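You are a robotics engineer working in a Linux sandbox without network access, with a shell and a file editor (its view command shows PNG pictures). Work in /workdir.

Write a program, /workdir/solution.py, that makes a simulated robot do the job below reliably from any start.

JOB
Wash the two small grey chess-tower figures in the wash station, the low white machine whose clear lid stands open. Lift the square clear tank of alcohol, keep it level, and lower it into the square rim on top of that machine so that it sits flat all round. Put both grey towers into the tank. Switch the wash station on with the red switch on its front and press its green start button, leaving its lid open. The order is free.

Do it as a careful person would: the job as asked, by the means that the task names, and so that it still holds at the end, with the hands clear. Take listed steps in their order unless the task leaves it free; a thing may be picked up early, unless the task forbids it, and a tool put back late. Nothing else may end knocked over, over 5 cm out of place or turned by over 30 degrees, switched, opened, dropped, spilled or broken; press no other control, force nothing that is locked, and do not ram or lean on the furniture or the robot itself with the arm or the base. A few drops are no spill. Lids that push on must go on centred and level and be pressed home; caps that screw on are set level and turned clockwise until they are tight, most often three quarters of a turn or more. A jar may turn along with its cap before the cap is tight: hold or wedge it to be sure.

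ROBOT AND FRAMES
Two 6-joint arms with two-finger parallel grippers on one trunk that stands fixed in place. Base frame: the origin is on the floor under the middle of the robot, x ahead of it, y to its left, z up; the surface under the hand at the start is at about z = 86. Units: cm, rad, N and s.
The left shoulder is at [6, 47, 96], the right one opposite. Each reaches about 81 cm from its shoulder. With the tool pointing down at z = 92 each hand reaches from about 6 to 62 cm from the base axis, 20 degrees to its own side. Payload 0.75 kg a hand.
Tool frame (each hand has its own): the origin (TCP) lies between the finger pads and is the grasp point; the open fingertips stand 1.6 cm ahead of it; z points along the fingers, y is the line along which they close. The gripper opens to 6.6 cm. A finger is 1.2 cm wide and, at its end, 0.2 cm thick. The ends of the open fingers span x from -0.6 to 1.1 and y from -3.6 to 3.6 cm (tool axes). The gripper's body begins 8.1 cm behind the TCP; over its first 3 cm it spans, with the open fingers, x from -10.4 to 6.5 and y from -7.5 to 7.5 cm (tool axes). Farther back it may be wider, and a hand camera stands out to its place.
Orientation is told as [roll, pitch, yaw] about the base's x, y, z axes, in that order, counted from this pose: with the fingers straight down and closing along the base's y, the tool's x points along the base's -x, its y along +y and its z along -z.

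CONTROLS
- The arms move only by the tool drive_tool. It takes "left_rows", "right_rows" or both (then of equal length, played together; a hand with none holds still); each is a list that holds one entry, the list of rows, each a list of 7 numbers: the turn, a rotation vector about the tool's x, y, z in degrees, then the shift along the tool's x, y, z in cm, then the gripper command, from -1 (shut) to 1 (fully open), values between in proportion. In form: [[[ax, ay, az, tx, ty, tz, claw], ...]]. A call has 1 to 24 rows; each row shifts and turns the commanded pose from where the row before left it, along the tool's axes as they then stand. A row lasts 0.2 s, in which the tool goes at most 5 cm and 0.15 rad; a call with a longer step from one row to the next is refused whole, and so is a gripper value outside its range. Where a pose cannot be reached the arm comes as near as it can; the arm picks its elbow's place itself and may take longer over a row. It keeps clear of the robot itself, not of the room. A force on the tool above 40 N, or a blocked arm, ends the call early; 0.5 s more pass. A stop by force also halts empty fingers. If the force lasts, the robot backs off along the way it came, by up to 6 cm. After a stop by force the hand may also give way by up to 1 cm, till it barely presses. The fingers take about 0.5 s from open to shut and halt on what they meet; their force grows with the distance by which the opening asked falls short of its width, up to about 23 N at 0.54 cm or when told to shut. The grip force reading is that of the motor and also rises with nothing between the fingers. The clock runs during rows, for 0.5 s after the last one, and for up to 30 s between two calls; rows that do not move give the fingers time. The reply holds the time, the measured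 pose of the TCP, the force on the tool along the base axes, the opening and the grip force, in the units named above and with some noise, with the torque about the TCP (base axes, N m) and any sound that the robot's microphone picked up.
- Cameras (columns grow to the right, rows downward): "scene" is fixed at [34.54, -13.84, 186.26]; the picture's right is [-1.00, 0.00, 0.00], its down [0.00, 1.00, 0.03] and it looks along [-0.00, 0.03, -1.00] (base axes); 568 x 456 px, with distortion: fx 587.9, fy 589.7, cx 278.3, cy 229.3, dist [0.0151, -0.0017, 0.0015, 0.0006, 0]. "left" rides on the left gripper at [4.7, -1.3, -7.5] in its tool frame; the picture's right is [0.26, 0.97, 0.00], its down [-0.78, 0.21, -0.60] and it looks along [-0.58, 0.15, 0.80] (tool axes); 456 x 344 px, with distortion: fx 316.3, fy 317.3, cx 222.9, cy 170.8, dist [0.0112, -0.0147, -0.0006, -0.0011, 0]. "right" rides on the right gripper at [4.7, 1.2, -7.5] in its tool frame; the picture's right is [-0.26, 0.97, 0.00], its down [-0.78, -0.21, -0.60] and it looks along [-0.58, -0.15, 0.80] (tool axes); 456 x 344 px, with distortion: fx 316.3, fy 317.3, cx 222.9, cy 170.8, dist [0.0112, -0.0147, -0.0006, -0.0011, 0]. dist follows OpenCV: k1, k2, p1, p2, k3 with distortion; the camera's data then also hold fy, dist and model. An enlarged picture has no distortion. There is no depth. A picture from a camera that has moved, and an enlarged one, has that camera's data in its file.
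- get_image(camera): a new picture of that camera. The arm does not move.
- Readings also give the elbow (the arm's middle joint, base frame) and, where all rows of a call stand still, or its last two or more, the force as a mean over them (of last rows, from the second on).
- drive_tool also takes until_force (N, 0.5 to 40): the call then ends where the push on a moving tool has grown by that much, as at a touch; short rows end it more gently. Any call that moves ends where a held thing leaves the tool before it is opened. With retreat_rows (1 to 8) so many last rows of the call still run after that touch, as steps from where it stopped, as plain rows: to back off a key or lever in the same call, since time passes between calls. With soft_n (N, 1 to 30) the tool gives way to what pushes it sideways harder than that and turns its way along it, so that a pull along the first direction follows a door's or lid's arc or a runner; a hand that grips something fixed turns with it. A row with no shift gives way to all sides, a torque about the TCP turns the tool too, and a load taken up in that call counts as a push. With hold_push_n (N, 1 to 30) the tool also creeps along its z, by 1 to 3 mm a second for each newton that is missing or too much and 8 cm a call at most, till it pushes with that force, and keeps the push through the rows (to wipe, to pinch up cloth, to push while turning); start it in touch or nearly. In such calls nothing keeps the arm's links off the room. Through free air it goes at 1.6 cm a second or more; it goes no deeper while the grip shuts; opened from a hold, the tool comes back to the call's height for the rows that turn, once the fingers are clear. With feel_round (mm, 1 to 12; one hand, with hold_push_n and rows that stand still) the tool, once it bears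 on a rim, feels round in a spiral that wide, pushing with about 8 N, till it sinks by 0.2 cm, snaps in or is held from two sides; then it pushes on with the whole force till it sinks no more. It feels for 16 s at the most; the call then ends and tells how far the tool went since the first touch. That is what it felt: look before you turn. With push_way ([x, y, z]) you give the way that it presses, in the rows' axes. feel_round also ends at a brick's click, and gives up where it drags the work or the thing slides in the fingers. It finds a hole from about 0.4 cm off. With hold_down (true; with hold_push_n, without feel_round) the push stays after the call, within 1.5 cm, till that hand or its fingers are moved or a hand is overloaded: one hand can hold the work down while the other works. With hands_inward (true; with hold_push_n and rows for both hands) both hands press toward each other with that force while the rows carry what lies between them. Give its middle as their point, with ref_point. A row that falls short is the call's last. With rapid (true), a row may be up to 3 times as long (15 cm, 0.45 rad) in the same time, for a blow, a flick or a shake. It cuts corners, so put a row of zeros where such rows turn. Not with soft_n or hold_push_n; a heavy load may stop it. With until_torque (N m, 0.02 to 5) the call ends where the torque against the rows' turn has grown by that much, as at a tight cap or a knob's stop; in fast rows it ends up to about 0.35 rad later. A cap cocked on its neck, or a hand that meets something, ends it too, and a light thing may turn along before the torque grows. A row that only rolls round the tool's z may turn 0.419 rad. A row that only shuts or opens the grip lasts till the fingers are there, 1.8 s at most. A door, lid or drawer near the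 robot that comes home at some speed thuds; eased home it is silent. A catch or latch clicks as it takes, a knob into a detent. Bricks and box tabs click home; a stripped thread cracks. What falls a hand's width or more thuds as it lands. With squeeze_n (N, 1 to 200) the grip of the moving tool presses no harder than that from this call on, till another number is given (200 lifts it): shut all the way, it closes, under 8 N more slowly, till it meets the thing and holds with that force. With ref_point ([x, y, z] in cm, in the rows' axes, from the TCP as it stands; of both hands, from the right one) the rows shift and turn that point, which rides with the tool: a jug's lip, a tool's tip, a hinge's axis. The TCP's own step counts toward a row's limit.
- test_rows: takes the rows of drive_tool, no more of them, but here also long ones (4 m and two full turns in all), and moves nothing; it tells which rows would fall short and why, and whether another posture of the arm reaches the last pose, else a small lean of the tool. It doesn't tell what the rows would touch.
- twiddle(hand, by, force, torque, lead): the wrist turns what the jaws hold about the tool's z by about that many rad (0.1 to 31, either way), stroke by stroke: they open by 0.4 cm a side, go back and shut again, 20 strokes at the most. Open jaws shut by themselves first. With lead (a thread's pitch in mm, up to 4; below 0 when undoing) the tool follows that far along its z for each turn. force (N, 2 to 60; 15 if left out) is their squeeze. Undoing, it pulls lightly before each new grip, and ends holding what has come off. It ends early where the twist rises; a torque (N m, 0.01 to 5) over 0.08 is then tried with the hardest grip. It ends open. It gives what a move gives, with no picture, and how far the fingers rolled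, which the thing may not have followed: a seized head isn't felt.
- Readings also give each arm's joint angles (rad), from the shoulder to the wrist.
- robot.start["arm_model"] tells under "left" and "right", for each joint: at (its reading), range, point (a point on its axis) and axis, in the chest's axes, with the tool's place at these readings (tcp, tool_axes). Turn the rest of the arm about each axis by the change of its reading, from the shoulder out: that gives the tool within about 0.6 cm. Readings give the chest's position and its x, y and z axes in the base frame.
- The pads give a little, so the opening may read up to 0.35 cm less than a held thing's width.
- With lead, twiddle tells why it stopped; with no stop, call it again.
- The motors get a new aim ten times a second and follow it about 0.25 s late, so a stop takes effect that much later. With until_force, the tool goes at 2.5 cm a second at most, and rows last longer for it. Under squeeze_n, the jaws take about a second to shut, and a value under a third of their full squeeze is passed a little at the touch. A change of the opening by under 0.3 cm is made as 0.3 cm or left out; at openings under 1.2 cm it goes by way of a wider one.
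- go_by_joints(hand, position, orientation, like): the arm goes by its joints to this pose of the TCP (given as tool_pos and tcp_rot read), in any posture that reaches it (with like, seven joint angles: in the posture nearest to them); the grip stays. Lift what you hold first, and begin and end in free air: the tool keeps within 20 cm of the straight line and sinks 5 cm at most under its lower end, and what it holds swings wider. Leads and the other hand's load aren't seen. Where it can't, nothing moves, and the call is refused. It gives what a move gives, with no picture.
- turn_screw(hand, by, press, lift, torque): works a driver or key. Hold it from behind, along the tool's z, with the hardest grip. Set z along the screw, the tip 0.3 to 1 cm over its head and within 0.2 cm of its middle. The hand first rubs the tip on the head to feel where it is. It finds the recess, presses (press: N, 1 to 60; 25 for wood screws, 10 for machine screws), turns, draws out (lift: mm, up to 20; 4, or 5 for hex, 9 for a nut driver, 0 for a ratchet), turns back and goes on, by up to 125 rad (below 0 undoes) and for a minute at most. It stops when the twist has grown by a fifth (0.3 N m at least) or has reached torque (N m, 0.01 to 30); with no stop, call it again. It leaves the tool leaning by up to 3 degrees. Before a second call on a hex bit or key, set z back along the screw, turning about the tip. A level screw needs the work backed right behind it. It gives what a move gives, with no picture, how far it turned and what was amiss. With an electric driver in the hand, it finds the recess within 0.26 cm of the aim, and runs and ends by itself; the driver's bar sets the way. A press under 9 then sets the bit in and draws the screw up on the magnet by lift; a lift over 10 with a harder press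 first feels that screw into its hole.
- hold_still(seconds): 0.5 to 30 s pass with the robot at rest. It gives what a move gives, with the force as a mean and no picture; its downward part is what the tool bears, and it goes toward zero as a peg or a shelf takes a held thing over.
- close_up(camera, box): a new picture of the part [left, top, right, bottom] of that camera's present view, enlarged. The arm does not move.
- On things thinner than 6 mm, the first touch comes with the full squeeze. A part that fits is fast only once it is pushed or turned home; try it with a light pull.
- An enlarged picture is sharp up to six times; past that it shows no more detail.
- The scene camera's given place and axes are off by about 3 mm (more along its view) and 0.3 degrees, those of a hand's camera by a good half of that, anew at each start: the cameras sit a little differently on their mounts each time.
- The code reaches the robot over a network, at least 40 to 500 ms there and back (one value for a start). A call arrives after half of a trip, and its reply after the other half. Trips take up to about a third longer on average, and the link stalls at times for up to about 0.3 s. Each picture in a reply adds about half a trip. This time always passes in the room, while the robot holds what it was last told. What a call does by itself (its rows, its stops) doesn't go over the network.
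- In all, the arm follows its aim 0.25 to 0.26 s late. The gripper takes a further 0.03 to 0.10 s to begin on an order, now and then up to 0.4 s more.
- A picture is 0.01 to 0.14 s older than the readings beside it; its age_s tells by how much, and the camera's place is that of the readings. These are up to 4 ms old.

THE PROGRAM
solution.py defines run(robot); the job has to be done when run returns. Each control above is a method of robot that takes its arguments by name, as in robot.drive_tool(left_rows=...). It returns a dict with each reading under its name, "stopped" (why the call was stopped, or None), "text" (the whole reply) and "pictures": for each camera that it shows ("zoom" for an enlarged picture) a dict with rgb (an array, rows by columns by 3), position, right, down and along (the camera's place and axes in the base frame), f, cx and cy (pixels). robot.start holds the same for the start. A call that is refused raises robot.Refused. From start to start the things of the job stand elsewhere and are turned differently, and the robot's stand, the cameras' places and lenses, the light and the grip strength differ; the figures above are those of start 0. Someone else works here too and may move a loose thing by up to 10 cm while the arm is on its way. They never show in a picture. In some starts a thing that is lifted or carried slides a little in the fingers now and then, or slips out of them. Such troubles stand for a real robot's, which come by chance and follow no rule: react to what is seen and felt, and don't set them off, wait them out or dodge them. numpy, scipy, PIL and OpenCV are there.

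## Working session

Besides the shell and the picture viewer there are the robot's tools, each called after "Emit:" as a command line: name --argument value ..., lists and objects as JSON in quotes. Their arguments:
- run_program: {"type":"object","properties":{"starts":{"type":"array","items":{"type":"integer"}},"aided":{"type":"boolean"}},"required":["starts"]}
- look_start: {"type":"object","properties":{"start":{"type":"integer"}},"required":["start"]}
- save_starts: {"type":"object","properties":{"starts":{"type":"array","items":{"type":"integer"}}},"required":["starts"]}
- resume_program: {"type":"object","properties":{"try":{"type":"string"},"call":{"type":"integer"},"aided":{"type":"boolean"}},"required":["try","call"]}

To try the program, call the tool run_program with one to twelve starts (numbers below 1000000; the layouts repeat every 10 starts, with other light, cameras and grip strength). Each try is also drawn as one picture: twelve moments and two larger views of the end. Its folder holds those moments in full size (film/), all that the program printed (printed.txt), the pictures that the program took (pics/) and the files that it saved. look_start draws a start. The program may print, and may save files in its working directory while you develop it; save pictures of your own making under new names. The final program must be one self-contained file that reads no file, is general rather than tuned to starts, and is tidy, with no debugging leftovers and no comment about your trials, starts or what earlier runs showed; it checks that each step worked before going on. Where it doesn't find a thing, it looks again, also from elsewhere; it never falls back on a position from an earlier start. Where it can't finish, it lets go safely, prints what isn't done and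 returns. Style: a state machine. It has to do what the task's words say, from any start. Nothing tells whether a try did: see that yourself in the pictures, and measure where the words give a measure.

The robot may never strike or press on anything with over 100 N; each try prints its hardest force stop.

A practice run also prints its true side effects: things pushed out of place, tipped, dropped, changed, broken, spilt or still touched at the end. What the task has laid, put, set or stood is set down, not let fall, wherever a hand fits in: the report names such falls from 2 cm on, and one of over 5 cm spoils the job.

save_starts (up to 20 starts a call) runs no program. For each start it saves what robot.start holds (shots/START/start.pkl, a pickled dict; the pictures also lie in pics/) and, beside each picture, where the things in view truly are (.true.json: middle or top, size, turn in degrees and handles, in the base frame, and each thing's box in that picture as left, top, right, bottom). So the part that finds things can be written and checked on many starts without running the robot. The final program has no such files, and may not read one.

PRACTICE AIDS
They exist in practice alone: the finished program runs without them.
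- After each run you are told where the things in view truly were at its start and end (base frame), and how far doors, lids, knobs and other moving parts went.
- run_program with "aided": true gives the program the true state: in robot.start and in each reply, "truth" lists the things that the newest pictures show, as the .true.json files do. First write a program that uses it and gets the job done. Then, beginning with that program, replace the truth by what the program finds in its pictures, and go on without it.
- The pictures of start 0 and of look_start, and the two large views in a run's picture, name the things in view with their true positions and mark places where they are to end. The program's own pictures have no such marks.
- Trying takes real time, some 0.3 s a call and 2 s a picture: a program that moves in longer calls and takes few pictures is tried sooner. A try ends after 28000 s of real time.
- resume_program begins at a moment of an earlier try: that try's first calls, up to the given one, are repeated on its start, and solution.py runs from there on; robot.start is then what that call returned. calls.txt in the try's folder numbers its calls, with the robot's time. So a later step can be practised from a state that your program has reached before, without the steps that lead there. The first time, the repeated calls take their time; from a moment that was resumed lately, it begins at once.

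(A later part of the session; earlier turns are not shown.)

```bash
cd /workdir/dev; cat p_arm.py p_room.py p_scene.py
```

```text
# ---------------------------------------------------------------- the arms

DOWN = np.diag([-1.0, 1.0, -1.0])
JOINTS = [0, 1, 3, 4, 5, 6]
FULL_GAP, FINGERTIP = 6.6, 1.6
HAND_PARTS = [Box(Pose(), (-3.0, -7.5, -11.0), (3.0, 7.5, -8.1)),      # the fingers' rail
              Box(Pose(), (-10.4, -2.5, -13.0), (-3.0, 2.5, -8.1)),    # the bracket
              Box(Pose(), (3.0, -2.5, -10.0), (6.5, 2.5, -7.0))]       # the camera
HAND_SKIN = np.vstack([part.skin(2.6) for part in HAND_PARTS])
LINK_RADIUS = 3.8
JOINT_PLAY = np.array([0.002, 0.013, 0.005, 0, 0.004, 0])       # rad by which friction holds each joint back
NOTHING = np.zeros((0, 3))


class Trouble(Exception):
    """A step could not be done as planned."""


def finger_points(gap, side):
    """Points on the edges of one finger (tool axes); it tapers from the rail to its tip."""
    s, x, y = grid(np.linspace(0, 1, 7), (-1, 1), (0, 1)).T
    return np.c_[0.25 * (1 - s) + x * (0.8 + 1.2 * s), side * (gap / 2 + y * (0.3 + 3.7 * s)), FINGERTIP - 8.6 * s]


def hide_fingers(view, tool, gap):
    """Masks the fingers in a picture of their own hand's camera."""
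    for side in (1, -1):
        points = finger_points(gap, side)
        view.hide(tool(np.vstack([points[points[:, 2] > -5], (1.5, side * (gap / 2 + 6), -1.5)])), 0.03 * view.f[0])


class Chain:
    """The kinematics of one arm: waist, shoulder, elbow and a three-joint wrist."""

    def __init__(self, start, side):
        model = start["arm_model"][side]
        chest = Pose(start["chest position"], Rotation.from_matrix(np.array(start["chest axes"]).T).as_matrix())
        self.rest = np.array(model["at"])[JOINTS]
        self.low, self.high = np.array(model["range"])[JOINTS].T
        self.points = chest(np.array(model["point"])[JOINTS])
        self.axes = unit(np.array(model["axis"])[JOINTS] @ chest.R.T)
        self.tool = chest @ Pose(model["tcp"], Rotation.from_matrix(np.array(model["tool_axes"]).T).as_matrix())
        self.shoulder, self.elbow, self.wrist = self.points[[1, 2, 4]]
        self.upper, self.fore = np.linalg.norm([self.elbow - self.shoulder, self.wrist - self.elbow], axis=1)

    def links(self, q):
        """How each link has moved from where the model shows it."""
        frames = [Pose()]
        for k, (point, axis) in enumerate(zip(self.points, self.axes)):
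            W = turn(axis * (q[..., k, None] - self.rest[k]))
            frames.append(frames[-1] @ Pose(point - W @ point, W))
        return frames[1:]

    def forward(self, q):
        return self.links(q)[-1] @ self.tool

    def bones(self, q):
        """Points along the middle of the links, from the shoulder to the hand."""
        links = self.links(q)
        return np.concatenate([links[1](np.linspace(self.shoulder, self.elbow, 6)),
                               links[2](np.linspace(self.elbow, self.wrist, 11)),
                               links[5](np.linspace(self.wrist, self.tool(-12 * Z), 4))], -2)

    def span(self, pose):
        """From the shoulder to the wrist."""
        return pose(self.tool.inv()(self.wrist)) - self.shoulder

    def slack(self, pose):
        """How far the arm is from being stretched straight."""
        return self.upper + self.fore - np.linalg.norm(self.span(pose), axis=-1)

    def bends(self, span):
        a, b, d = self.upper, self.fore, np.linalg.norm(span, axis=-1)
        at_shoulder = np.arccos(np.clip((a * a + d * d - b * b) / (2 * a * d), -1, 1))
        at_elbow = np.arccos(np.clip((a * a + b * b - d * d) / (2 * a * b), -1, 1))
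        heading, rise = np.arctan2(span[..., 1], span[..., 0]), np.arcsin(span[..., 2] / d)
        return np.stack([self.axes[0, 2] * heading, -rise - at_shoulder, -at_elbow], -1)

    def solve(self, pose):
        """Joint angles for a pose, with the elbow up."""
        q = np.broadcast_to(self.rest, pose.p.shape[:-1] + (6,)).copy()
        q[..., :3] += self.bends(self.span(pose)) - self.bends(self.wrist - self.shoulder)
        roll, pitch = self.axes[3:5]
        basis = np.c_[roll, pitch, np.cross(roll, pitch)]
        M = basis.T @ (self.links(q)[2].inv() @ pose @ self.tool.inv()).R @ turn(pitch * self.rest[4]) @ basis
        q[..., 3] += np.arctan2(M[..., 1, 0], -M[..., 2, 0])
        q[..., 4] = np.arccos(np.clip(M[..., 0, 0], -1, 1))
        q[..., 5] += np.arctan2(M[..., 0, 1], M[..., 0, 2])
        return wrapped(q, 2 * np.pi)

    def leeway(self, q):
        """How far (rad) the joints are from their ends, and the wrist from being straight."""
        return np.minimum(np.minimum(q - self.low, self.high - q).min(-1), q[..., 4] - 0.3)


def between(a, b, step, degrees):
    """Evenly spaced poses after a, up to b."""
    d = b.minus(a)
    n = int(max(1, np.ceil(np.linalg.norm(d[:3]) / step), np.ceil(np.degrees(np.linalg.norm(d[3:])) / degrees)))
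    return [a.nudged(d * k / n) for k in range(1, n + 1)]


class Drift:
    """The nudge from the motors' reading of the tool to its true pose, learnt from sightings: a Gaussian process
    over the arm's postures, made of offsets in the joints, the base and the tool, of sag, and of a local rest."""

    JOINT_DOUBT = np.radians([1, 1, 1.5, 4, 3, 2.5])
    LOCAL_DOUBT = np.diag(spread_of(0.35, 0.35, 1.2, 1.2) ** 2)
    LEAST_DOUBT = np.diag(spread_of(0.15, 0.15, 0.5, 0.5) ** 2)

    def __init__(self, chain):
        self.chain = chain
        self.postures, self.errors, self.doubts = [], [], []

    def causes(self, q):
        """A column for each cause: the nudge that a likely amount of it makes."""
        links = self.chain.links(q)
        tool = links[-1] @ self.chain.tool
        columns = []
        for link, point, axis, doubt in zip(links, self.chain.points, self.chain.axes, self.JOINT_DOUBT):
            axis = link.R @ axis
            columns.append(doubt * np.concatenate([np.cross(axis, tool.p - link(point)), axis], -1))
        columns += [0.5 * column * column[..., 2:3] for column in columns[1:3]]
        shifts = [1.0 * axis + 0 * tool.p for axis in (X, Y, Z)] + [0.4 * tool.R[..., k] for k in range(3)]
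        return np.stack(columns + [np.concatenate([shift, 0 * shift], -1) for shift in shifts], -1)

    def kinship(self, q):
        """The covariance of the error at q with those at the postures of the sightings."""
        apart = (q[..., None, :] - self.postures)[..., :5] / 0.45
        local = np.exp(-0.5 * (apart ** 2).sum(-1))[..., None, :, None] * self.LOCAL_DOUBT[:, None]
        return self.causes(q) @ self.seen_causes.T + local.reshape(*q.shape, -1)

    def learn(self, q, error, doubt):
        self.postures.append(q)
        self.errors.append(error)
        self.doubts.append(doubt + self.LEAST_DOUBT)
        postures = np.array(self.postures)
        self.seen_causes = np.vstack(self.causes(postures))
        covariance = np.vstack(self.kinship(postures)) + block_diag(*self.doubts)
        self.weights = np.linalg.solve(covariance, np.hstack(self.errors))

    def at(self, q):
        return self.kinship(q) @ self.weights if self.postures else 0 * q


class Arm:
    """One arm. Its methods take true poses in the base frame. reading, aim and command are in the motors' terms;
    the command leads the aim by the joints' play."""

    def __init__(self, robot, side, room):
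        self.robot, self.side, self.room = robot, side, room
        self.chain = Chain(robot.start, side)
        self.drift = Drift(self.chain)
        self.opening = FULL_GAP
        self.load = NOTHING
        self.take(robot.start)
        self.aim, self.command, self.way = self.reading, self.reading, np.zeros(6)
        self.camera = View(robot.start["pictures"][side])
        self.camera.pose = self.reading.inv() @ self.camera.pose

    def take(self, reply):
        turned = Rotation.from_euler("xyz", reply[self.side + "_tcp_rot"]).as_matrix()
        self.reading = Pose(reply[self.side + "_tool_pos"], turned @ DOWN)
        self.q = np.array(reply[self.side + "_joint angles"])[JOINTS]
        self.gap = reply[self.side + "_finger_gap"]
        self.heard = str(reply.get("heard", ""))

    @property
    def pose(self):
        return self.reading.nudged(self.drift.at(self.q))

    def posture(self, poses):
        return self.chain.solve(poses.nudged(-self.drift.at(self.chain.solve(poses))))

    def look(self, points=None):
        """A picture of the hand's camera, enlarged round the points if there are any."""
        pose = self.pose
        view = photo(self.robot, self.side, None if points is None else self.camera.box_round(pose.inv()(points)))
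        view.pose = pose @ self.reading.inv() @ view.pose
        hide_fingers(view, pose, self.gap)
        return view

    def looking(self, eye, target, pixel=(225, 150)):
        """The tool's pose that puts the camera at eye, with the target at that pixel."""
        toward = unit(target - eye)
        R = Rotation.align_vectors([toward, unit(np.cross(Z, toward))], [self.camera.rays(pixel), Y], [np.inf, 1])[0]
        return Pose(eye - R.apply(self.camera.pose.p), R.as_matrix())

    def learn(self, known, fit):
        """Learns the drift from a fit, made about the TCP, of a thing whose pose is known."""
        self.drift.learn(self.q, (known @ fit.pose.inv() @ self.pose).minus(self.reading), fit.doubt)

    def hide(self, view):
        """Masks the arm in another camera's picture."""
        pose, bones = self.pose, self.chain.bones(self.q)
        for part in [part.corners() for part in HAND_PARTS] + [finger_points(self.gap, side) for side in (1, -1)]:
            view.hide(pose(part), 0.8 * view.scale_at(pose.p))
        for ends in zip(bones, bones[1:]):
            view.hide((np.array(ends)[:, None] + 4.5 * np.r_[np.eye(3), -np.eye(3)]).reshape(-1, 3))

    def clearance(self, q, gap=None, ignore=()):
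        """The least distance of the arm, the hand and its load from the room's things."""
        gap = max(self.opening, self.gap) if gap is None else gap
        error = self.drift.at(q)
        points = np.vstack([HAND_SKIN, finger_points(gap, 1), finger_points(gap, -1), self.load])
        hand = self.room.distance(self.chain.forward(q).nudged(error)(points), ignore).min(-1)
        links = self.room.distance(self.chain.bones(q) + 0.7 * error[..., None, :3], ignore).min(-1)
        return np.minimum(hand, links - LINK_RADIUS)

    def rows_to(self, aim):
        q = self.chain.solve(aim)
        self.way = np.clip(self.way + wrapped(q - self.chain.solve(self.aim), 2 * np.pi) / 0.001, -1, 1)
        self.aim = aim
        lead = self.chain.forward(q + JOINT_PLAY * self.way).minus(self.chain.forward(q))
        claw = float(np.clip(2 * self.opening / FULL_GAP - 1, -1, 1))
        rows = []
        for command in between(self.command, aim.nudged(lead), 4.8, 8.4):
            step, self.command = self.command.inv() @ command, command
            rows.append([*np.degrees(rotvec_of(step.R)).tolist(), *step.p.tolist(), claw])
        return rows

    def drive(self, aims):
        """Goes through the aims. Tells whether it got to the last."""
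        rows = [row for aim in aims for row in self.rows_to(aim)]
        for first in range(0, len(rows), 24):
            reply = self.robot.drive_tool(**{self.side + "_rows": [rows[first:first + 24]]})
            self.take(reply)
            if reply["stopped"] or "out of reach" in reply["text"]:
                self.aim, self.command, self.way = self.reading, self.reading, np.zeros(6)
                self.take(self.robot.hold_still(seconds=0.5))
                return False
        return True

    def push(self, nudge, step=1.0, degrees=3.0):
        """Moves the command on a straight line, by a nudge or a shift."""
        nudge = np.r_[nudge, np.zeros(6 - len(nudge))]
        return self.drive(between(self.aim, self.aim.nudged(nudge), step, degrees))

    def miss(self, goal):
        return np.linalg.norm(goal.minus(self.pose) * [1, 1, 0.7, 10, 10, 10])

    def reach(self, goal, within=0.2, tries=4, **pace):
        """Goes straight to goal and makes up for the soft joints' lag. Tells whether it came near."""
        for _ in range(tries):
            if self.miss(goal) < within or not self.push(goal.minus(self.pose), **pace):
                break
        return self.miss(goal) < max(0.8, 2 * within)

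    def back_off(self, distance):
        self.push(-distance * self.pose.R[:, 2], 1.5)

    def set_fingers(self, opening):
        self.opening = opening
        self.drive([self.aim] * 3)

    def route(self, goal):
        """Joint angles along the flattest arc to goal that keeps clear of the room."""
        a, b = self.chain.solve(self.aim), self.posture(goal)
        s = np.linspace(0, 1, 33)[:, None]
        bows = grid((0, -0.3, 0.3), (0, -0.15, -0.3, -0.5, -0.8), (0, -0.3, 0.3, 0.6), (0,), (0, -0.5), (0,))
        ends = self.clearance(np.array([a, b]))
        wanted = np.minimum(3.0, np.minimum(ends[0] + 8 * s[:, 0], ends[1] + 8 * (1 - s[:, 0])) - 0.2)
        best, best_spare = None, -np.inf
        for bow in sorted(bows, key=np.linalg.norm):
            q = np.clip(a + (b - a) * s + bow * np.sin(np.pi * s), self.chain.low + 0.03, self.chain.high - 0.03)
            slack = self.chain.slack(self.chain.forward(q))
            if slack.min() < min(slack[0], slack[-1], 8) - 0.5:
                continue
            spare = (self.clearance(q) - wanted).min()
            if spare > best_spare:
                best, best_spare = q, spare
            if spare >= 0:
                break
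        if best_spare < -1.5:
            raise Trouble(f"the {self.side} arm has no free way")
        return best

    def travel(self, goal):
        """Goes to goal through free air."""
        for _ in range(3):
            aims, last = [], self.aim
            poses = self.chain.forward(self.route(goal))
            for k in range(1, 33):
                ahead = poses[min(k + 1, 32)].minus(last)
                if k == 32 or np.linalg.norm(ahead[:3]) > 3.0 or np.linalg.norm(ahead[3:]) > 0.13:
                    aims += between(last, poses[k], 3.0, 7.5)
                    last = poses[k]
            if self.drive(aims):
                return
        raise Trouble(f"the {self.side} arm is held up on its way")


# ---------------------------------------------------------------- the room

TABLE = 86.0
TANK_HALF, TANK_HEIGHT, TANK_GRID = 6.5, 10.0, 2.55
TANK = Box(Pose(), (-TANK_HALF, -TANK_HALF, 0), (TANK_HALF, TANK_HALF, TANK_HEIGHT))
TOWER = Box(Pose(), (-1.4, -1.4, 0), (1.4, 1.4, 5.3))


class Room:
    """The things that the arms keep clear of, as named lists of boxes above the table."""

    def __init__(self):
        self.things = {}

    def distance(self, points, ignore=()):
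        least = points[..., 2] - (-np.inf if "table" in ignore else TABLE)
        for name, boxes in self.things.items():
            for box in boxes * (name not in ignore):
                least = np.minimum(least, box.distance(points))
        return least

    def height_above(self, points):
        """How far the points can sink before one of them meets something."""
        drops = np.arange(0, 60, 0.25)
        return drops[(self.distance(points - drops[:, None, None] * Z).min(1) < 0).argmax()]

    def hide(self, view, *names):
        for name in names:
            for box in self.things.get(name, []):
                view.hide(box.corners())


def station_boxes(station):
    """The body, the rim and the controls."""
    return [Box(station, (-BODY_HALF, -BODY_HALF, -BODY_HEIGHT), (BODY_HALF, BODY_HALF, 0)),
            Box(station, (-RIM_OUT, -RIM_OUT, 0), (RIM_OUT, RIM_OUT, RIM_HEIGHT)),
            Box(station, (-12.4, -9, -4), (-BODY_HALF, 9, -2))]


def lid_boxes(station):
    return [Box(station, (BODY_HALF, -BODY_HALF, -BODY_HEIGHT), (25, BODY_HALF, 24))]


def machine_boxes(body):
    """The body, the handle and the controls."""
    return [body, Box(body.pose, (-14, -4.5, 9.5), (-10, 4.5, 15.5)), Box(body.pose, (-12.4, -9.5, 2), (-10, 9.5, 4.2))]


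def tank_boxes(tank):
    """The four walls."""
    return [Box(tank @ Pose(R=about(Z, 90 * k)), (TANK_HALF - 0.3, -TANK_HALF, 0), TANK.high) for k in range(4)]


# ---------------------------------------------------------------- finding things on the table

TOWER_PROFILE = [(0, 1.65), (0.6, 1.65), (1.3, 1.15), (3.7, 0.97), (3.85, 1.4), (4.55, 1.4), (4.6, 1.3), (5.25, 1.3)]
LYING = Pose((-2.4, 0, 1.65), about(Y, 93.5))
LIQUID_LEVEL, LIQUID_HALF = 7.15, 6.33
MACHINE_HALF = 10.3
PRINTER = Box(Pose(), (-MACHINE_HALF, -MACHINE_HALF, 0.5), (MACHINE_HALF, MACHINE_HALF, 30))
CHAMBER = Box(Pose(), PRINTER.low, (MACHINE_HALF, MACHINE_HALF, 20))
REACHED_X, REACHED_Y = (15, 80), (-60, 60)


def ring(radius, z, count=32):
    angles = np.linspace(0, 2 * np.pi, count, endpoint=False)
    return np.c_[radius * np.cos(angles), radius * np.sin(angles), np.full(count, z)]


def square(half, z, count=7):
    """Points round a square."""
    side = np.c_[np.linspace(-half, half, count, endpoint=False), np.full(count, half), np.full(count, z)]
    return np.vstack(Pose(R=about(Z, np.arange(4) * 90))(side))


def places(xs, ys, z, yaws=(0,)):
    """Level poses on a grid."""
    x, y, yaw = grid(xs, ys, yaws).T
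    return Pose(np.c_[x, y, np.full(len(x), z)], about(Z, yaw))


def mean_at(view, image, poses, points, unseen):
    """For each pose: the mean of image over the points; those out of sight count as unseen."""
    pixels = view.pixels((view.pose.inv() @ poses)(points))
    return np.where(view.sees(pixels), view.sample(image, pixels), unseen).mean(-1)


def peaks(points, mark, least, apart, most):
    """The points with the highest marks, the best first, that lie well apart."""
    found, mark = [], mark.copy()
    while mark.max() > least and len(found) < most:
        found.append(points[mark.argmax()])
        mark[np.linalg.norm(points - found[-1], axis=1) < apart] = 0
    return found


def warmth(view, sigma=0.8):
    """How much redder than blue: high on wood, low on all that is grey or white."""
    soft = blurred(view.rgb, sigma)
    return np.log((soft[..., 0] + 8) / (soft[..., 2] + 8))


def on_wood(view, warm):
    """A function that gives an image's usual value on the bare table."""
    pixels = view.project(places(np.arange(*REACHED_X), np.arange(*REACHED_Y), TABLE).p)
    pixels = pixels[view.sees(pixels)]
    values, light = view.sample(warm, pixels), view.sample(view.rgb[..., 1], pixels)
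    pixels = pixels[(values > 0.3) & (values < 0.9) & (light > np.percentile(light, 40))]
    return lambda image: np.median(view.sample(image, pixels))


def spot_station(view):
    """Roughly: the white square of the station's size."""
    blue = blurred(view.rgb[..., 2], 1.0)
    white = np.clip(blue / np.percentile(blue, 98), 0.5, 0.85)
    poses = places(np.arange(*REACHED_X, 1.5), np.arange(*REACHED_Y, 1.5), TABLE + BODY_HEIGHT, np.arange(-45, 45, 9))
    inside = np.vstack([square(9, -0.3, 6), square(4, 0, 2)])
    mark = mean_at(view, white, poses, inside, 0.65) - mean_at(view, white, poses, square(12.5, -2, 6), 0.6)
    return poses[mark.argmax()]


def table_front(view, station):
    """The x, in the station's frame, at which the bright table top ends."""
    xs = np.arange(-45, -12, 0.5)
    pixels = view.project(station(places(xs, np.arange(-30, 31), -BODY_HEIGHT).p)).reshape(len(xs), -1, 2)
    light, seen = np.log(view.sample(blurred(view.rgb[..., 0], 1.0), pixels) + 12), view.sees(pixels)
    rise = np.clip(light[3:] - light[:-3], -0.5, 0.5) * (seen[3:] & seen[:-3])
    return xs[np.flatnonzero(rise.mean(1) > 0.6 * rise.mean(1).max())[-1]] + 0.5


def find_machines(view, station, front):
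    """Boxes round the dark machines to both sides of the station: the red printer, the amber curing chamber."""
    wood = on_wood(view, warmth(view, 1.5))
    r, g, b = (level - wood(level) for level in np.log(blurred(view.rgb, 1.0) + 8).transpose(2, 0, 1))
    red, amber = (r - g > 0.35) & (g - b < 0.3), g - b > 0.55
    dark = np.float32((g < -0.6) | amber)
    boxes = []
    for side in (1, -1):
        poses = station @ places(np.arange(front + MACHINE_HALF + 4, 16, 2), side * np.arange(22, 71, 2), -BODY_HEIGHT)
        mark = mean_at(view, 3 * dark - 2, poses, CHAMBER.skin(4), 0)
        pose = poses[mark.argmax()]
        if mark.max() > 0.04:
            shape = PRINTER if mean_at(view, np.float32(red) - amber, pose, CHAMBER.skin(0.5), 0) > 0.003 else CHAMBER
            sight = Sight(view, -dark, lambda eye: outline([shape.skin(1)], eye, 120), 0.8)
            for reach, step, span in ((12, 1, 6), (1.5, 0.25, 2)):
                poses = pose @ places(*[np.arange(-reach, reach + 0.1, step)] * 2, 0)
                pose = poses[sight.contrast(pose, poses, span, 0).argmax()]
            boxes.append(Box(pose, shape.low - 0.4, shape.high + 0.4))
    return boxes


def grey_on_bright(view, soft):
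    """An image in which grey things are dark, both against wood and against white."""
    return warmth(view, soft) + 0.4 * np.log(blurred(view.rgb[..., 1], soft) + 8)


def tank_outline(eye):
    """The liquid's edges, and the feet of the walls that face the eye."""
    edges = Edges()
    for out in SIDES:
        half, facing = np.cross(Z, out) * (LIQUID_HALF - 0.7), (eye @ out - TANK_HALF) / eye[2]
        if facing > 0.2:
            edges.line(out * TANK_HALF, half, out)
        if facing < 0.6:
            edges.line(out * LIQUID_HALF + Z * LIQUID_LEVEL, half, out)
    return edges


def spot_tank(view, station, front):
    """Roughly: the grey square of the tank's size on the table."""
    warm, light = warmth(view, 1.5), blurred(view.rgb[..., 1], 1.5)
    light /= np.percentile(light, 98)
    grey = np.clip((on_wood(view, warm)(warm) - warm) / 0.25, 0, 1) * (light > 0.2) * (light < 0.8)
    poses = station @ places(np.arange(front + 4, 25), np.arange(-50, 51), -BODY_HEIGHT, np.arange(-45, 45, 15))
    poses = poses[np.abs(station.inv()(poses.p)[:, :2]).max(1) > BODY_HALF + TANK_HALF - 1]
    inside = np.vstack([square(5.2, LIQUID_LEVEL, 4), square(2.5, LIQUID_LEVEL, 2)])
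    mark = mean_at(view, grey, poses, inside, 0.4) - 0.7 * mean_at(view, grey, poses, square(8, LIQUID_LEVEL, 5), 0.3)
    return poses[mark.argmax()] if mark.max() > 0.35 else None


def fit_tank(view, guess, spread, pivot):
    """The tank on the table, by its liquid's grey against the wood."""
    cm = view.scale_at(guess(LIQUID_LEVEL * Z))
    soft = max(0.8, 0.06 * cm)
    image = grey_on_bright(view, soft)
    return best_fit([Sight(view, image, tank_outline, 0.25)], [Sight(view, image, tank_outline, 0.015 / soft)],
                    guess, spread, pivot, cm * np.array([1.6, 0.9, 0.5, 0.3]), cm * np.array([0.6, 0.4, 0.4]), 0.8, 3)


def towers_in_tank(view, tank):
    """Their feet. A tower is a solid grey patch among the wires, between which the wood shows."""
    cm = view.scale_at(tank(LIQUID_LEVEL * Z))
    disc = cv2.getStructuringElement(cv2.MORPH_ELLIPSE, (int(1.9 * cm) | 1,) * 2)
    solid = cv2.dilate(warmth(view, max(0.8, 0.1 * cm)), disc)
    points = tank(grid(*[np.arange(-5, 5.1, 0.25)] * 2, (6.5,)))
    warm = view.sample(solid, view.project(points))
    return [point - (6.5 - TANK_GRID) * Z for point in peaks(points, np.percentile(warm, 65) - warm, 0.1, 3.9, 2)]


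def tower_outline(eye):
    return outline([np.vstack([ring(r, z) for z, r in np.linspace(low, high, 4)])
                    for low, high in zip(TOWER_PROFILE, TOWER_PROFILE[1:])], eye)


def spot_towers(view, station, front):
    """Roughly, the likeliest first: the middles of small grey things on the table."""
    warm, light = warmth(view, 1.0), blurred(view.rgb[..., 1], 1.0)
    wood = on_wood(view, warm)
    grey = np.clip((wood(warm) - warm) / 0.35, 0, 1) * (light < 1.25 * wood(light))
    xs, ys = np.arange(front + 1, 20, 0.5), np.arange(-45, 45, 0.5)
    poses = station @ places(xs, ys, 2.2 - BODY_HEIGHT)
    inside = np.vstack([ring(1.0, 0, 8), ring(0.4, 0, 4)])
    mark = mean_at(view, grey, poses, inside, 0) - mean_at(view, grey, poses, ring(3.4, 0, 16), 0.1)
    return peaks(poses.p, mark, 0.45, 3.2, 5)


def fit_tower(view, guess, spread):
    cm = view.scale_at(guess.p)
    soft = max(1.0, 0.04 * cm)
    image = warmth(view, soft)
    rough, fine = [Sight(view, image, tower_outline, 0.25)], [Sight(view, image, tower_outline, 0.03 / soft)]
    spans, reaches = cm * np.array([1.0, 0.5, 0.25, 0.12]), cm * np.array([0.25, 0.17, 0.17])
    return best_fit(rough, fine, guess, spread, guess(2.5 * Z), spans, reaches, 0.75, 2)


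def tower_at(view, spot):
    """The fit of a tower near the spot, standing or lying, or None where the outline is not a tower's."""
    place = Pose([*spot[:2], TABLE])
    fit = fit_tower(view, place, spread_of(0.7, 0.01, 0.01, 0.01))
    if fit.share < 0.85:
        lying = [fit_tower(view, place @ Pose(R=about(Z, yaw)) @ LYING, spread_of(0.7, 0.01, 0.01, 15))
                 for yaw in range(0, 360, 45)]
        fit = max([fit] + lying, key=lambda fit: fit.share * (fit.hit.sum() > 25))
    return fit if fit.share > 0.6 and fit.hit.sum() > 25 else None


def sight_tower(view, tower):
    """The tower's pose in a near view of a hand's camera, or None."""
    fit = fit_tower(view, tower, spread_of(1.0, 0.5, 1.5, 0.01 if tower.tilt < 45 else 8))
    if fit.share < 0.5 or fit.visible.sum() < 30:
        return None
    axes = about(Z, np.degrees(fit.pose.minus(tower)[5]) * (tower.tilt > 45)) @ tower.R
    return Pose(fit.pose(3.5 * Z) - 3.5 * axes[:, 2], axes)


def hide_black(view):
    light = blurred(view.rgb.max(2), 0.7)
    view.free &= cv2.erode(np.uint8(light > 0.22 * np.percentile(light, 98)), np.ones((3, 3)))


def changed_area(before, after, tank):
    """How many cm2 round the tank have turned from wood to grey, or back, between two views of the same camera."""
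    pixels = before.project(tank(grid(*[np.arange(-9.5, 9.6, 0.5)] * 2, (LIQUID_LEVEL,))))
    for view in (before, after):
        hide_black(view)
    change = np.abs(before.sample(warmth(before, 2.0) - warmth(after, 2.0), pixels))
    return 0.25 * ((change > 0.18) & before.sees(pixels) & after.sees(pixels)).sum()
```

```bash
cd /workdir/dev; cat p_tank.py p_panel.py p_plan.py; sed -n 1,250p p_job.py
```

```text
# ---------------------------------------------------------------- the tank over the rim

RIM_WALL = Box(Pose(), (RIM_IN, -RIM_OUT, 0), (RIM_OUT, RIM_OUT, RIM_HEIGHT))
TANK_ROUND = 0.75
FULL_LEVEL = 7.35       # of the liquid, with the towers in it


def on_liquid(pose):
    """The level frame in which the liquid's surface keeps its place."""
    return Pose(pose(LIQUID_LEVEL * Z) - LIQUID_LEVEL * Z, about(Z, pose.yaw))


def far_liquid_edges(eye):
    edges = Edges()
    for out in SIDES:
        if eye @ out < 0:
            edges.line(out * LIQUID_HALF + Z * FULL_LEVEL, np.cross(Z, out) * (LIQUID_HALF - 0.7), Z, 16)
    return edges


def tank_feet(eye):
    """The lower edges of the walls that face the eye."""
    edges = Edges()
    for out in SIDES:
        if eye @ out > TANK_HALF + 2:
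            edges.line(out * TANK_HALF, np.cross(Z, out) * (TANK_HALF - 0.8), -Z)
    return edges


def tank_uprights(eye):
    """The rounded upright edges that bound the tank's outline."""
    edges = Edges()
    for side in (1, -1):
        axes = square(TANK_HALF - TANK_ROUND, 3.6, 1)
        outs = side * unit(np.cross(Z, axes - eye))
        k = ((axes * outs).sum(1)).argmax()
        edges.line(axes[k] + TANK_ROUND * outs[k], 3.2 * Z, outs[k], 30)
    return edges


def unlike_tank(view, tank):
    """From 0 where the picture has the filled tank's grey to 1 where it differs."""
    pixels = view.project(tank(grid(*[np.linspace(-5, 5, 7)] * 2, (4, 5.5, 7))))
    pixels = pixels[view.sees(pixels)]
    light, warm = np.log(blurred(view.rgb[..., 1], 0.8) + 8), warmth(view, 1.0)
    light, warm = (image - np.median(view.sample(image, pixels)) for image in (light, warm))
    return np.clip(np.hypot(light / 0.45, warm / 0.22), 0.3, 1)


def fit_tank_over_rim(view, guess, spread):
    light = np.log(blurred(view.rgb.mean(2), 0.6) + 8)
    colour, unlike = np.dstack([blurred(light, 0.6), 1.5 * warmth(view, 1.0)]), unlike_tank(view, guess)
    rough = [Sight(view, unlike, tank_uprights, 0.5), Sight(view, unlike, far_liquid_edges, 0.5, on_liquid)]
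    fine = [Sight(view, light, tank_feet, 0.025), Sight(view, colour, tank_uprights, 0.05),
            Sight(view, colour, far_liquid_edges, 0.05, on_liquid)]
    return best_fit(rough, fine, guess, spread, guess(5 * Z), (12, 7, 4), (12, 8, 6, 4, 3, 3), 0.92)


def sight_tank_over_rim(view, station, guesses, spread, holder):
    """The tank's pose, measured against the station in the same picture, or None. The holder arm may be in the way."""
    fit = refit_station(view, station, guesses[0])
    if fit.share < 0.5:
        return None
    view.pose = station @ fit.pose.inv() @ view.pose
    holder.hide(view)
    for near_side in (90, 180):
        view.hide(station(RIM_WALL.corners() @ about(Z, near_side).T))
    best = max((fit_tank_over_rim(view, guess, spread) for guess in guesses), key=lambda fit: fit.hit.sum())
    if best.share < 0.75:
        shifts = grid((-2.2, 0, 2.2), (-2.2, 0, 2.2), (0,))
        fits = [fit_tank_over_rim(view, guesses[-1].shifted(by), 1.5 * spread) for by in shifts]
        best = max([best] + fits, key=lambda fit: fit.hit.sum() + 10 * (fit is best))
    return best.pose if best.share > 0.55 else None


# ---------------------------------------------------------------- the station's controls

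PANEL_BOTTOM = -4.4
SWITCH_OFF, SWITCH_TRAVEL = np.array([-11.6, 8.4, -2.9]), 1.4
BUTTON_FACE, BUTTON_RADIUS = np.array([-11.5, -7.9, -2.9]), 1.0
DISPLAY = Box(Pose(), (-PANEL_FRONT, -5.5, -4.2), (-PANEL_FRONT, 4.2, -1.5))
RED, GREEN = 0, 1


def panel_edges(eye):
    """Where the dark front panel meets the white body."""
    edges = Edges().line(-X * PANEL_FRONT + Z * PANEL_TOP, Y * (PANEL_HALF - 0.4), Z, 40)
    for side in (Y, -Y):
        edges.line(-X * PANEL_FRONT + side * PANEL_HALF + Z * (PANEL_TOP - 1.4), 1.1 * Z, side, 10)
    return edges


def faint_front_edges(eye):
    """The panel's foot, and the far edge of the rim's top."""
    edges = Edges().line(-X * PANEL_FRONT + Z * PANEL_BOTTOM, Y * (PANEL_HALF - 0.4), -Z, 40)
    return edges.line(-X * RIM_IN + Z * RIM_HEIGHT, Y * (RIM_IN - 0.5), -Z, 30)


def button_outline(eye):
    cap = np.vstack([ring(BUTTON_RADIUS, 0), ring(BUTTON_RADIUS, 0.7)])
    return outline([Pose(BUTTON_FACE, about(Y, 90))(cap)], eye, 30)


def tint(view, channel):
    """How much one colour channel outweighs the others."""
    soft = np.log(blurred(view.rgb, 0.8) + 12)
    return soft[..., channel] - np.delete(soft, channel, 2).max(2)


def fit_panel(view, guess, spread, pivot):
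    light = np.log(blurred(view.rgb.mean(2), 0.7) + 12)
    green = -tint(view, GREEN)
    rough = [Sight(view, light, panel_edges, 1.0), Sight(view, green, button_outline, 0.8)]
    fine = [Sight(view, light, panel_edges, 0.1), Sight(view, light, faint_front_edges, 0.03),
            Sight(view, green, button_outline, 0.04)]
    return best_fit(rough, fine, guess, spread, pivot, (14, 8, 4, 2.5), (6, 4, 3, 3), 0.85)


def on_front(view, station, image, x, ys, zs):
    """The (y, z) of those points of an upright plane at the station's front at which image is set."""
    points = grid((x,), np.arange(*ys, 0.05), np.arange(*zs, 0.05))
    return points[view.sample(np.float32(image) * view.free, view.project(station(points))) > 0.5, 1:]


def switch_slid(view, station):
    """How far the red switch stands from OFF, or None where it is not seen."""
    red = on_front(view, station, tint(view, RED) > 0.55, SWITCH_OFF[0], (5, 10.5), (-4.2, -1.5))
    return SWITCH_OFF[1] - np.median(red[:, 0]) if len(red) > 150 else None


def message(view, station):
    """What the display says, told by where its words part. Empty where it is dark."""
    r, _, b = blurred(view.rgb, 0.8).transpose(2, 0, 1)
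    lit = on_front(view, station, (b > 80) & (b > r + 15), *DISPLAY.low[:1], *zip(DISPLAY.low[1:], DISPLAY.high[1:]))
    if len(lit) < 200:
        return ""
    columns, counts = np.unique(-lit[:, 0], return_counts=True)
    columns = columns[counts > 1]
    k = np.diff(columns).argmax()
    if columns[k + 1] - columns[k] < 0.3:
        return "READY"
    return "NO TANK" if 2 * columns[k] < columns[0] + columns[-1] else "CLOSE LID"


# ---------------------------------------------------------------- choosing grasps

TOWER_HOVER, TANK_HOVER = Pose((1.7, 0, -5.5)), Pose((0, 0, -8))    # from the grasp, in the tool's axes
ROUND_TOWER, OFF_TOWER, ROUND_WALL = 5.4, 3.8, 2.8                  # openings of the fingers
WALL_GRIP = (0, 6.35, 6.5)                                          # the TCP in the tank's frame
CARRY_HEIGHT, ARRIVAL_HEIGHT, HOVER_HEIGHT = 6.2, 4.4, 2.7          # of the tank's bottom above the seat
BEYOND, DIP = 0.7, 3.0                                              # cm and degrees, for feeling into the rim
SAG = 3.0                                                           # cm by which the arm gives under the tank
DROOP = 7.3                                                         # degrees by which the tank tips in the fingers


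def leaning(heading, lean, bank=0):
    """Tool axes with the fingers pointing lean degrees off straight down toward heading, and banked sideways."""
    return about(Z, heading) @ about(X, bank) @ about(Y, -lean) @ DOWN


def comfort(arm, poses, gap, ignore=(), slack_wanted=7):
    """A mark for each pose: 0 where the arm is at ease and clear of the room, below -50 where it will not do."""
    q = arm.posture(poses)
    slack, leeway = arm.chain.slack(poses.nudged(-arm.drift.at(q))), arm.chain.leeway(q)
    mark = -0.2 * np.maximum(slack_wanted - slack, 0) ** 2 - 20 * np.maximum(0.15 - leeway, 0) - 0.3 * np.abs(q[..., 3])
    usable = (slack > 2.5) & (leeway > 0.05)
    clearance = np.zeros(usable.shape)
    clearance[usable] = arm.clearance(q[usable], gap, ignore) if usable.any() else 0
    return mark - 2 * np.maximum(2.2 - clearance, 0) ** 2 - 100 * (clearance <= 0)


def best_of(mark, what):
    if mark.max() < -50:
        raise Trouble(f"no way to {what}")
    return mark.argmax()


class Pick:
    """The best grasp of a tower that stands or lies, among these leans and banks of the hand."""

    def __init__(self, arm, tower, leans, banks):
        if tower.tilt < 45:
            heading, lean, bank = grid(np.arange(-180, 180, 10), leans, banks).T
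            poses = Pose(tower(4.5 * Z), leaning(heading, lean, bank))
        else:
            along = np.degrees(np.arctan2(tower.R[1, 2], tower.R[0, 2]))
            headings = along + grid((0, 180), (-12, 0, 12)).sum(1)
            heading, lean, bank = grid(headings, np.clip(leans, -10, 30), (0, -15, 15)).T
            poses = Pose(tower(2.5 * Z), leaning(heading, lean, bank)) @ Pose(-0.7 * Z)
        mark = np.minimum(comfort(arm, poses, ROUND_TOWER, ["table", "target"]),
                          comfort(arm, poses @ TOWER_HOVER, FULL_GAP, ["target"]))
        askew = np.abs(poses.R[:, :, 1] @ tower.R[:, 2]) * (tower.tilt > 45)
        mark -= 0.02 * np.abs(lean - 5) + 0.06 * np.abs(bank) + 3 * askew
        k = mark.argmax()
        self.arm, self.mark, self.pose, self.lean, self.bank = arm, mark[k], poses[k], lean[k], bank[k]
        self.height = self.pose.p[2] - TABLE

    def over(self, spots, headings, reliefs):
        """Tool poses that set the tower on the spots, tipped by the reliefs at the most, and a mark for that."""
        k, heading, relief = grid(np.arange(len(spots)), headings, reliefs).T
        poses = Pose(spots[k.astype(int)] + self.height * Z, leaning(heading, self.lean + relief, self.bank / 2))
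        return poses, -0.06 * np.abs(relief)


def plan_relay(pick, taker, station, front):
    """Where the tower goes on the table, so that the other arm can take it."""
    spots = station(grid(np.arange(front + 3, -BODY_HALF - 4.5, 1.5), np.arange(-12, 21, 2), (-BODY_HEIGHT,)))
    poses, mark = pick.over(spots, np.arange(-110, 1, 15), (-8, 0, 8))
    heading = np.degrees(np.arctan2(*(poses.p - taker.chain.shoulder)[:, 1::-1].T))
    mark += comfort(pick.arm, poses, ROUND_TOWER, ["table"])
    mark += 2 * comfort(taker, Pose(poses.p, leaning(heading, 10)), FULL_GAP, ["table"])
    return poses[best_of(mark, "pass the tower on")]


def plan_dunk(pick, tank):
    """Where the tower goes in the tank: on the wire grid, away from the side walls by which the tank is lifted."""
    spots = tank(grid((2.8, 2.3, -2.3, -2.8), (0,), (TANK_GRID + 0.3,)))
    poses, mark = pick.over(spots, tank.yaw + np.array([0, -15, 15]), (-16, -8, 0, 8))
    mark += np.minimum(comfort(pick.arm, poses, OFF_TOWER), comfort(pick.arm, poses.shifted(10 * Z), OFF_TOWER))
    return poses[best_of(mark + 0.02 * (poses.p - tank.p) @ tank.R[:, 0], "reach into the tank")]


def plan_wall_grip(arm, tank, station):
    """The tool's pose in the tank's frame, and the tank's pose on the seat."""
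    wall, way, lean, quarter = grid(np.arange(4) * 90, (0, 180), (10, 16, 23, 30), np.arange(4) * 90).T
    grips = Pose(R=about(Z, wall)) @ Pose(WALL_GRIP, leaning(way, lean))
    seats = station @ Pose(R=about(Z, quarter))
    first, last = tank @ grips, seats @ grips
    swing = wrapped(seats.yaw - tank.yaw, 360)
    mark = np.min([comfort(arm, poses, gap, ["tank"], slack) for poses, gap, slack in (
        (first, ROUND_WALL, 9), (first @ TANK_HOVER, FULL_GAP, 6), (first.shifted(13 * Z), 0, 9),
        (last, ROUND_WALL, 10), (last.shifted(ARRIVAL_HEIGHT * Z), 0, 10))], 0)
    unwinds = np.abs(arm.posture(last)[:, 5] - arm.posture(first)[:, 5]) > 2.6
    k = best_of(mark - 0.04 * np.abs(lean - 16) - 0.004 * np.abs(swing) - 20 * unwinds, "carry the tank to the seat")
    return grips[k], seats[k]


def plan_carry(room, start, end):
    """The tank's poses from start to end, bowed toward the robot where the lid or a machine is near."""
    s = np.linspace(0, 1, 37)[:, None]
    move = end.minus(start)
    ways = [start.nudged(move * s - bow * np.sin(np.pi * s) * np.r_[X, 0, 0, 0]) for bow in (0, 2, 4, 7)]
    spare = [min(room.distance(way(TANK.skin(2))).min(), 2.0) for way in ways]
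    return ways[np.argmax(spare)]


# ---------------------------------------------------------------- the job

ATTEMPTS = 6
LOADING, SEATING = "the towers are not both in the tank", "the tank does not sit in the rim"
PARKED = {"left": Pose((20, 36, 112), leaning(-35, 10)), "right": Pose((20, -36, 112), leaning(35, 10))}
LOOKOUTS = {"left": ((22, 15, 125), (45, 5, 86)), "right": ((22, -15, 125), (45, -18, 86))}
STATION_LOOKS = {"left": ((-25, 24, 20), (0, 0, 4), (200, 210)), "right": ((-20, -14, 21), (-2, 0, 0), (225, 170))}
PANEL_LOOK = ((-32, 0, 10), (-PANEL_FRONT, 0, -2.9), (210, 68))
AT_PANEL = leaning(0, 40)
PANEL_HOVER = Pose((1, 0, -7))


def round_about(point, half):
    return Box(Pose(point), [-half] * 3, [half] * 3).corners()


class Job:
    """The state machine. A state is a method that returns the next state; Trouble leads to recover."""

    def __init__(self, robot):
        self.robot, self.room = robot, Room()
        self.troubles = (Trouble, robot.Refused, ValueError, IndexError)    # the last two: a picture that fits nothing
        self.arms = self.left, self.right = [Arm(robot, side, self.room) for side in ("left", "right")]
        self.overview = View(robot.start["pictures"]["scene"])
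        self.parts = {"the wash station is not found": self.orient,
                      LOADING: self.survey_towers,
                      SEATING: self.survey_tank,
                      "the station is not switched on": self.switch_on,
                      "the start button is not pressed": self.press_start}
        self.part, self.done, self.failures = None, set(), Counter()
        self.station = self.tank = self.front = None    # poses, and the table's front edge
        self.towers, self.tower = [], None              # those on the table, and the one to fetch
        self.pick, self.relayed = None, False           # the grasp in which a tower is held; passed on once
        self.dunked, self.lost = 0, 0                   # towers set into the tank; towers that slipped near it
        self.home = self.seat = self.grip = None        # where the tank comes from and goes to, and its grasp
        self.hold = None                                # the tank's pose in the tool's frame while it is held
        self.droop = self.gap_limit = None              # how the grip gives under it
        self.sag = np.r_[SAG * Z, 0, 0, 0]              # how the arm gives under it, over the seat

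    def run(self):
        state = self.choose
        while state:
            try:
                state = state()
            except self.troubles as trouble:
                print(f"{state.__name__}: {trouble}")
                self.failures[self.part] += 1
                state = self.finish if state == self.recover else self.recover

    # -------- states that steer

    def choose(self):
        for self.part, state in self.parts.items():
            if self.part not in self.done:
                if self.failures[self.part] < ATTEMPTS:
                    return state
                if state in (self.orient, self.switch_on):
                    break
        return self.finish

    def succeed(self):
        self.done.add(self.part)
        return self.choose

    def recover(self):
        """Puts back what a hand holds and clears the hands."""
        if self.pick:
            self.set_tower_down(self.pick.pose, 4, ROUND_TOWER)
        if self.hold:
            self.put_tank_back()
        self.park()
        return self.choose

    def finish(self):
        for arm in self.arms:
            try:
                if len(arm.load):
                    down = -Z * self.room.height_above(arm.pose(arm.load))
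                    if self.hold:
                        place = Pose(self.carried().p + down, about(Z, self.carried().yaw))
                        self.feel_tank_down(place)
                        self.let_tank_go(place)
                    else:
                        arm.push(down, 0.5)
                        self.let_go(arm, OFF_TOWER, 8 * Z)
                self.park(arm)
            except self.troubles as trouble:
                print(f"finish: {trouble}")
        undone = [part for part in self.parts if part not in self.done]
        print("Not done: " + "; ".join(undone) + "." if undone else "The job is done.")

    # -------- looking

    def park(self, *arms):
        for arm in arms or self.arms:
            if arm.miss(PARKED[arm.side]) > 5:
                if arm.clearance(arm.q) < 1.5:
                    arm.back_off(6)
                arm.opening = FULL_GAP
                arm.travel(PARKED[arm.side])

    def overhead(self, points=None):
        view = photo(self.robot, "scene", None if points is None else self.overview.box_round(points))
        for arm in self.arms:
            arm.hide(view)
        if points is None:
            self.overview = view
        return view

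    def lookouts(self):
        """Ways to picture the table: twice from above, then from each hand."""
        self.park()
        yield from [self.overhead] * 2
        for arm in self.arms:
            arm.travel(arm.looking(*np.array(LOOKOUTS[arm.side], float)))
            yield arm.look
            self.park(arm)

    def find(self, finder, what):
        for look in self.lookouts():
            if finder(look):
                return self.park()
        raise Trouble(f"{what} not in sight")

    def find_station(self, view):
        for guess in [self.station, None] if self.station else [None]:
            guess = guess or spot_station(view)
            fit = fit_station(view, guess, spread_of(1, 0.01, 0.01, 4), guess.p, view.scale_at(guess.p) / 20)
            if fit.share > 0.6 and fit.visible.sum() > 50:
                self.station = fit.pose
                self.room.things.update(station=station_boxes(fit.pose), lid=lid_boxes(fit.pose))
                return True
        return False

    def find_furniture(self, look):
        view = look()
        if not self.find_station(view):
            return False
        self.front = table_front(view, self.station)
        self.room.things["machines"] = [box for body in find_machines(view, self.station, self.front)
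                                        for box in machine_boxes(body)]
        return True

    def find_tank(self, look, view=None):
        """The tank on the table, and the towers in it."""
        view = view or look()
        self.find_station(view)
        self.room.hide(view, "station", "machines")
        guess = spot_tank(view, self.station, self.front)
        if guess is None:
            return False
        close = look(round_about(guess(5 * Z), 9))
        fit = fit_tank(close, guess, spread_of(1, 0.01, 0.01, 6), guess.p)
        if fit.share < 0.62 or fit.visible.sum() < 50:
            return False
        self.place_tank(Pose(fit.pose.p, about(Z, wrapped(fit.pose.yaw, 90))))
        inside = towers_in_tank(close, self.tank)[:self.dunked + self.lost]
        self.room.things["washing"] = [Box(Pose(foot), TOWER.low, TOWER.high) for foot in inside]
        return True

    def place_tank(self, pose):
        self.tank = pose
        self.room.things["tank"] = tank_boxes(pose)

    def find_towers(self, look):
        """Tells whether both towers are accounted for, on the table or in the tank."""
        view = look()
        if not self.find_tank(look, view):
            return False
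        missing = 2 - max(len(self.room.things["washing"]), self.dunked)
        return self.find_loose_towers(look, view, missing) or missing == 0

    def find_loose_towers(self, look, view, missing):
        """Those on the table. Beyond the number that are missing, only the plainest count."""
        view.hide(self.tank(TANK.corners()))
        self.room.things.update(target=[], towers=[])
        fits = []
        for spot in spot_towers(view, self.station, self.front):
            if self.room.distance(spot) > 0:
                close = look(round_about(spot, 4.5))
                self.room.hide(close, "station", "machines", "tank")
                fits.append(tower_at(close, spot))
        self.towers = []
        for fit in sorted(filter(None, fits), key=lambda fit: -fit.hit.sum()):
            apart = all(np.linalg.norm(fit.pose(2.5 * Z) - other(2.5 * Z)) > 2 for other in self.towers)
            if apart and (len(self.towers) < missing or fit.hit.sum() > 55):
                self.towers.append(fit.pose)
        self.room.things["towers"] = [Box(tower, TOWER.low, TOWER.high) for tower in self.towers]
        return len(self.towers) > 0

    def look_pose(self, arm, look, shift=0 * Z):
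        """look: the eye and the target in the station's frame, and the target's pixel."""
        eye, target, pixel = look
        return arm.looking(self.station(eye + shift), self.station(target), pixel)

    def face_station(self, arm, shift=0 * Z):
        arm.travel(self.look_pose(arm, STATION_LOOKS[arm.side], shift))

    def calibrate(self, arm):
        """Learns the arm's drift from a look at the station."""
        for shift in (0 * Z, 2 * Z - 2 * X):
            self.face_station(arm, shift)
            fit = fit_station(arm.look(), self.station, spread_of(0.8, 0.8, 3.5, 3.5), arm.pose.p)
            if fit.share > 0.8 and fit.visible.sum() > 80:
                return arm.learn(self.station, fit)
        raise Trouble(f"the {arm.side} camera does not make out the station")

    def hover_over_tower(self, arm, hover):
        """Brings the tool to hover, in the tower's frame, and takes the tower's pose as the hand sees it there."""
        surveyed = self.tower
        arm.travel(self.tower @ hover)
        for _ in range(3):
            arm.reach(self.tower @ hover, 0.4)
            seen = sight_tower(arm.look(), self.tower)
            if seen is None or np.linalg.norm(seen.p - surveyed.p) > 1.6 + 0.4 * self.failures[self.part]:
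                raise Trouble("the tower is not where it was")
            moved, self.tower = np.linalg.norm(seen.p - self.tower.p), seen
            if moved < 0.8:
                return
        raise Trouble("the tower does not stay in place")

    def hover_over_tank(self, hover):
        self.right.travel(hover)
        self.right.reach(hover, 0.3)
        self.check_tank()

    def check_tank(self):
        if changed_area(self.overview, self.overhead(), self.tank) > 12:
            raise Trouble("the tank is not where it was")

    # -------- finding the way about

    def orient(self):
        self.find(self.find_furniture, "the wash station is")
        self.find(self.find_towers, "the tank or the towers are")
        for arm in self.arms:
            self.calibrate(arm)
            self.park(arm)
        return self.succeed()

    # -------- the towers

    def survey_towers(self):
        self.find(self.find_towers, "the tank or a tower is")
        if not self.towers:
            return self.succeed()
        self.towers.sort(key=lambda tower: np.linalg.norm(tower.p - self.right.chain.shoulder))
        self.tower = self.towers.pop(self.failures[self.part] // 2 % len(self.towers))
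```

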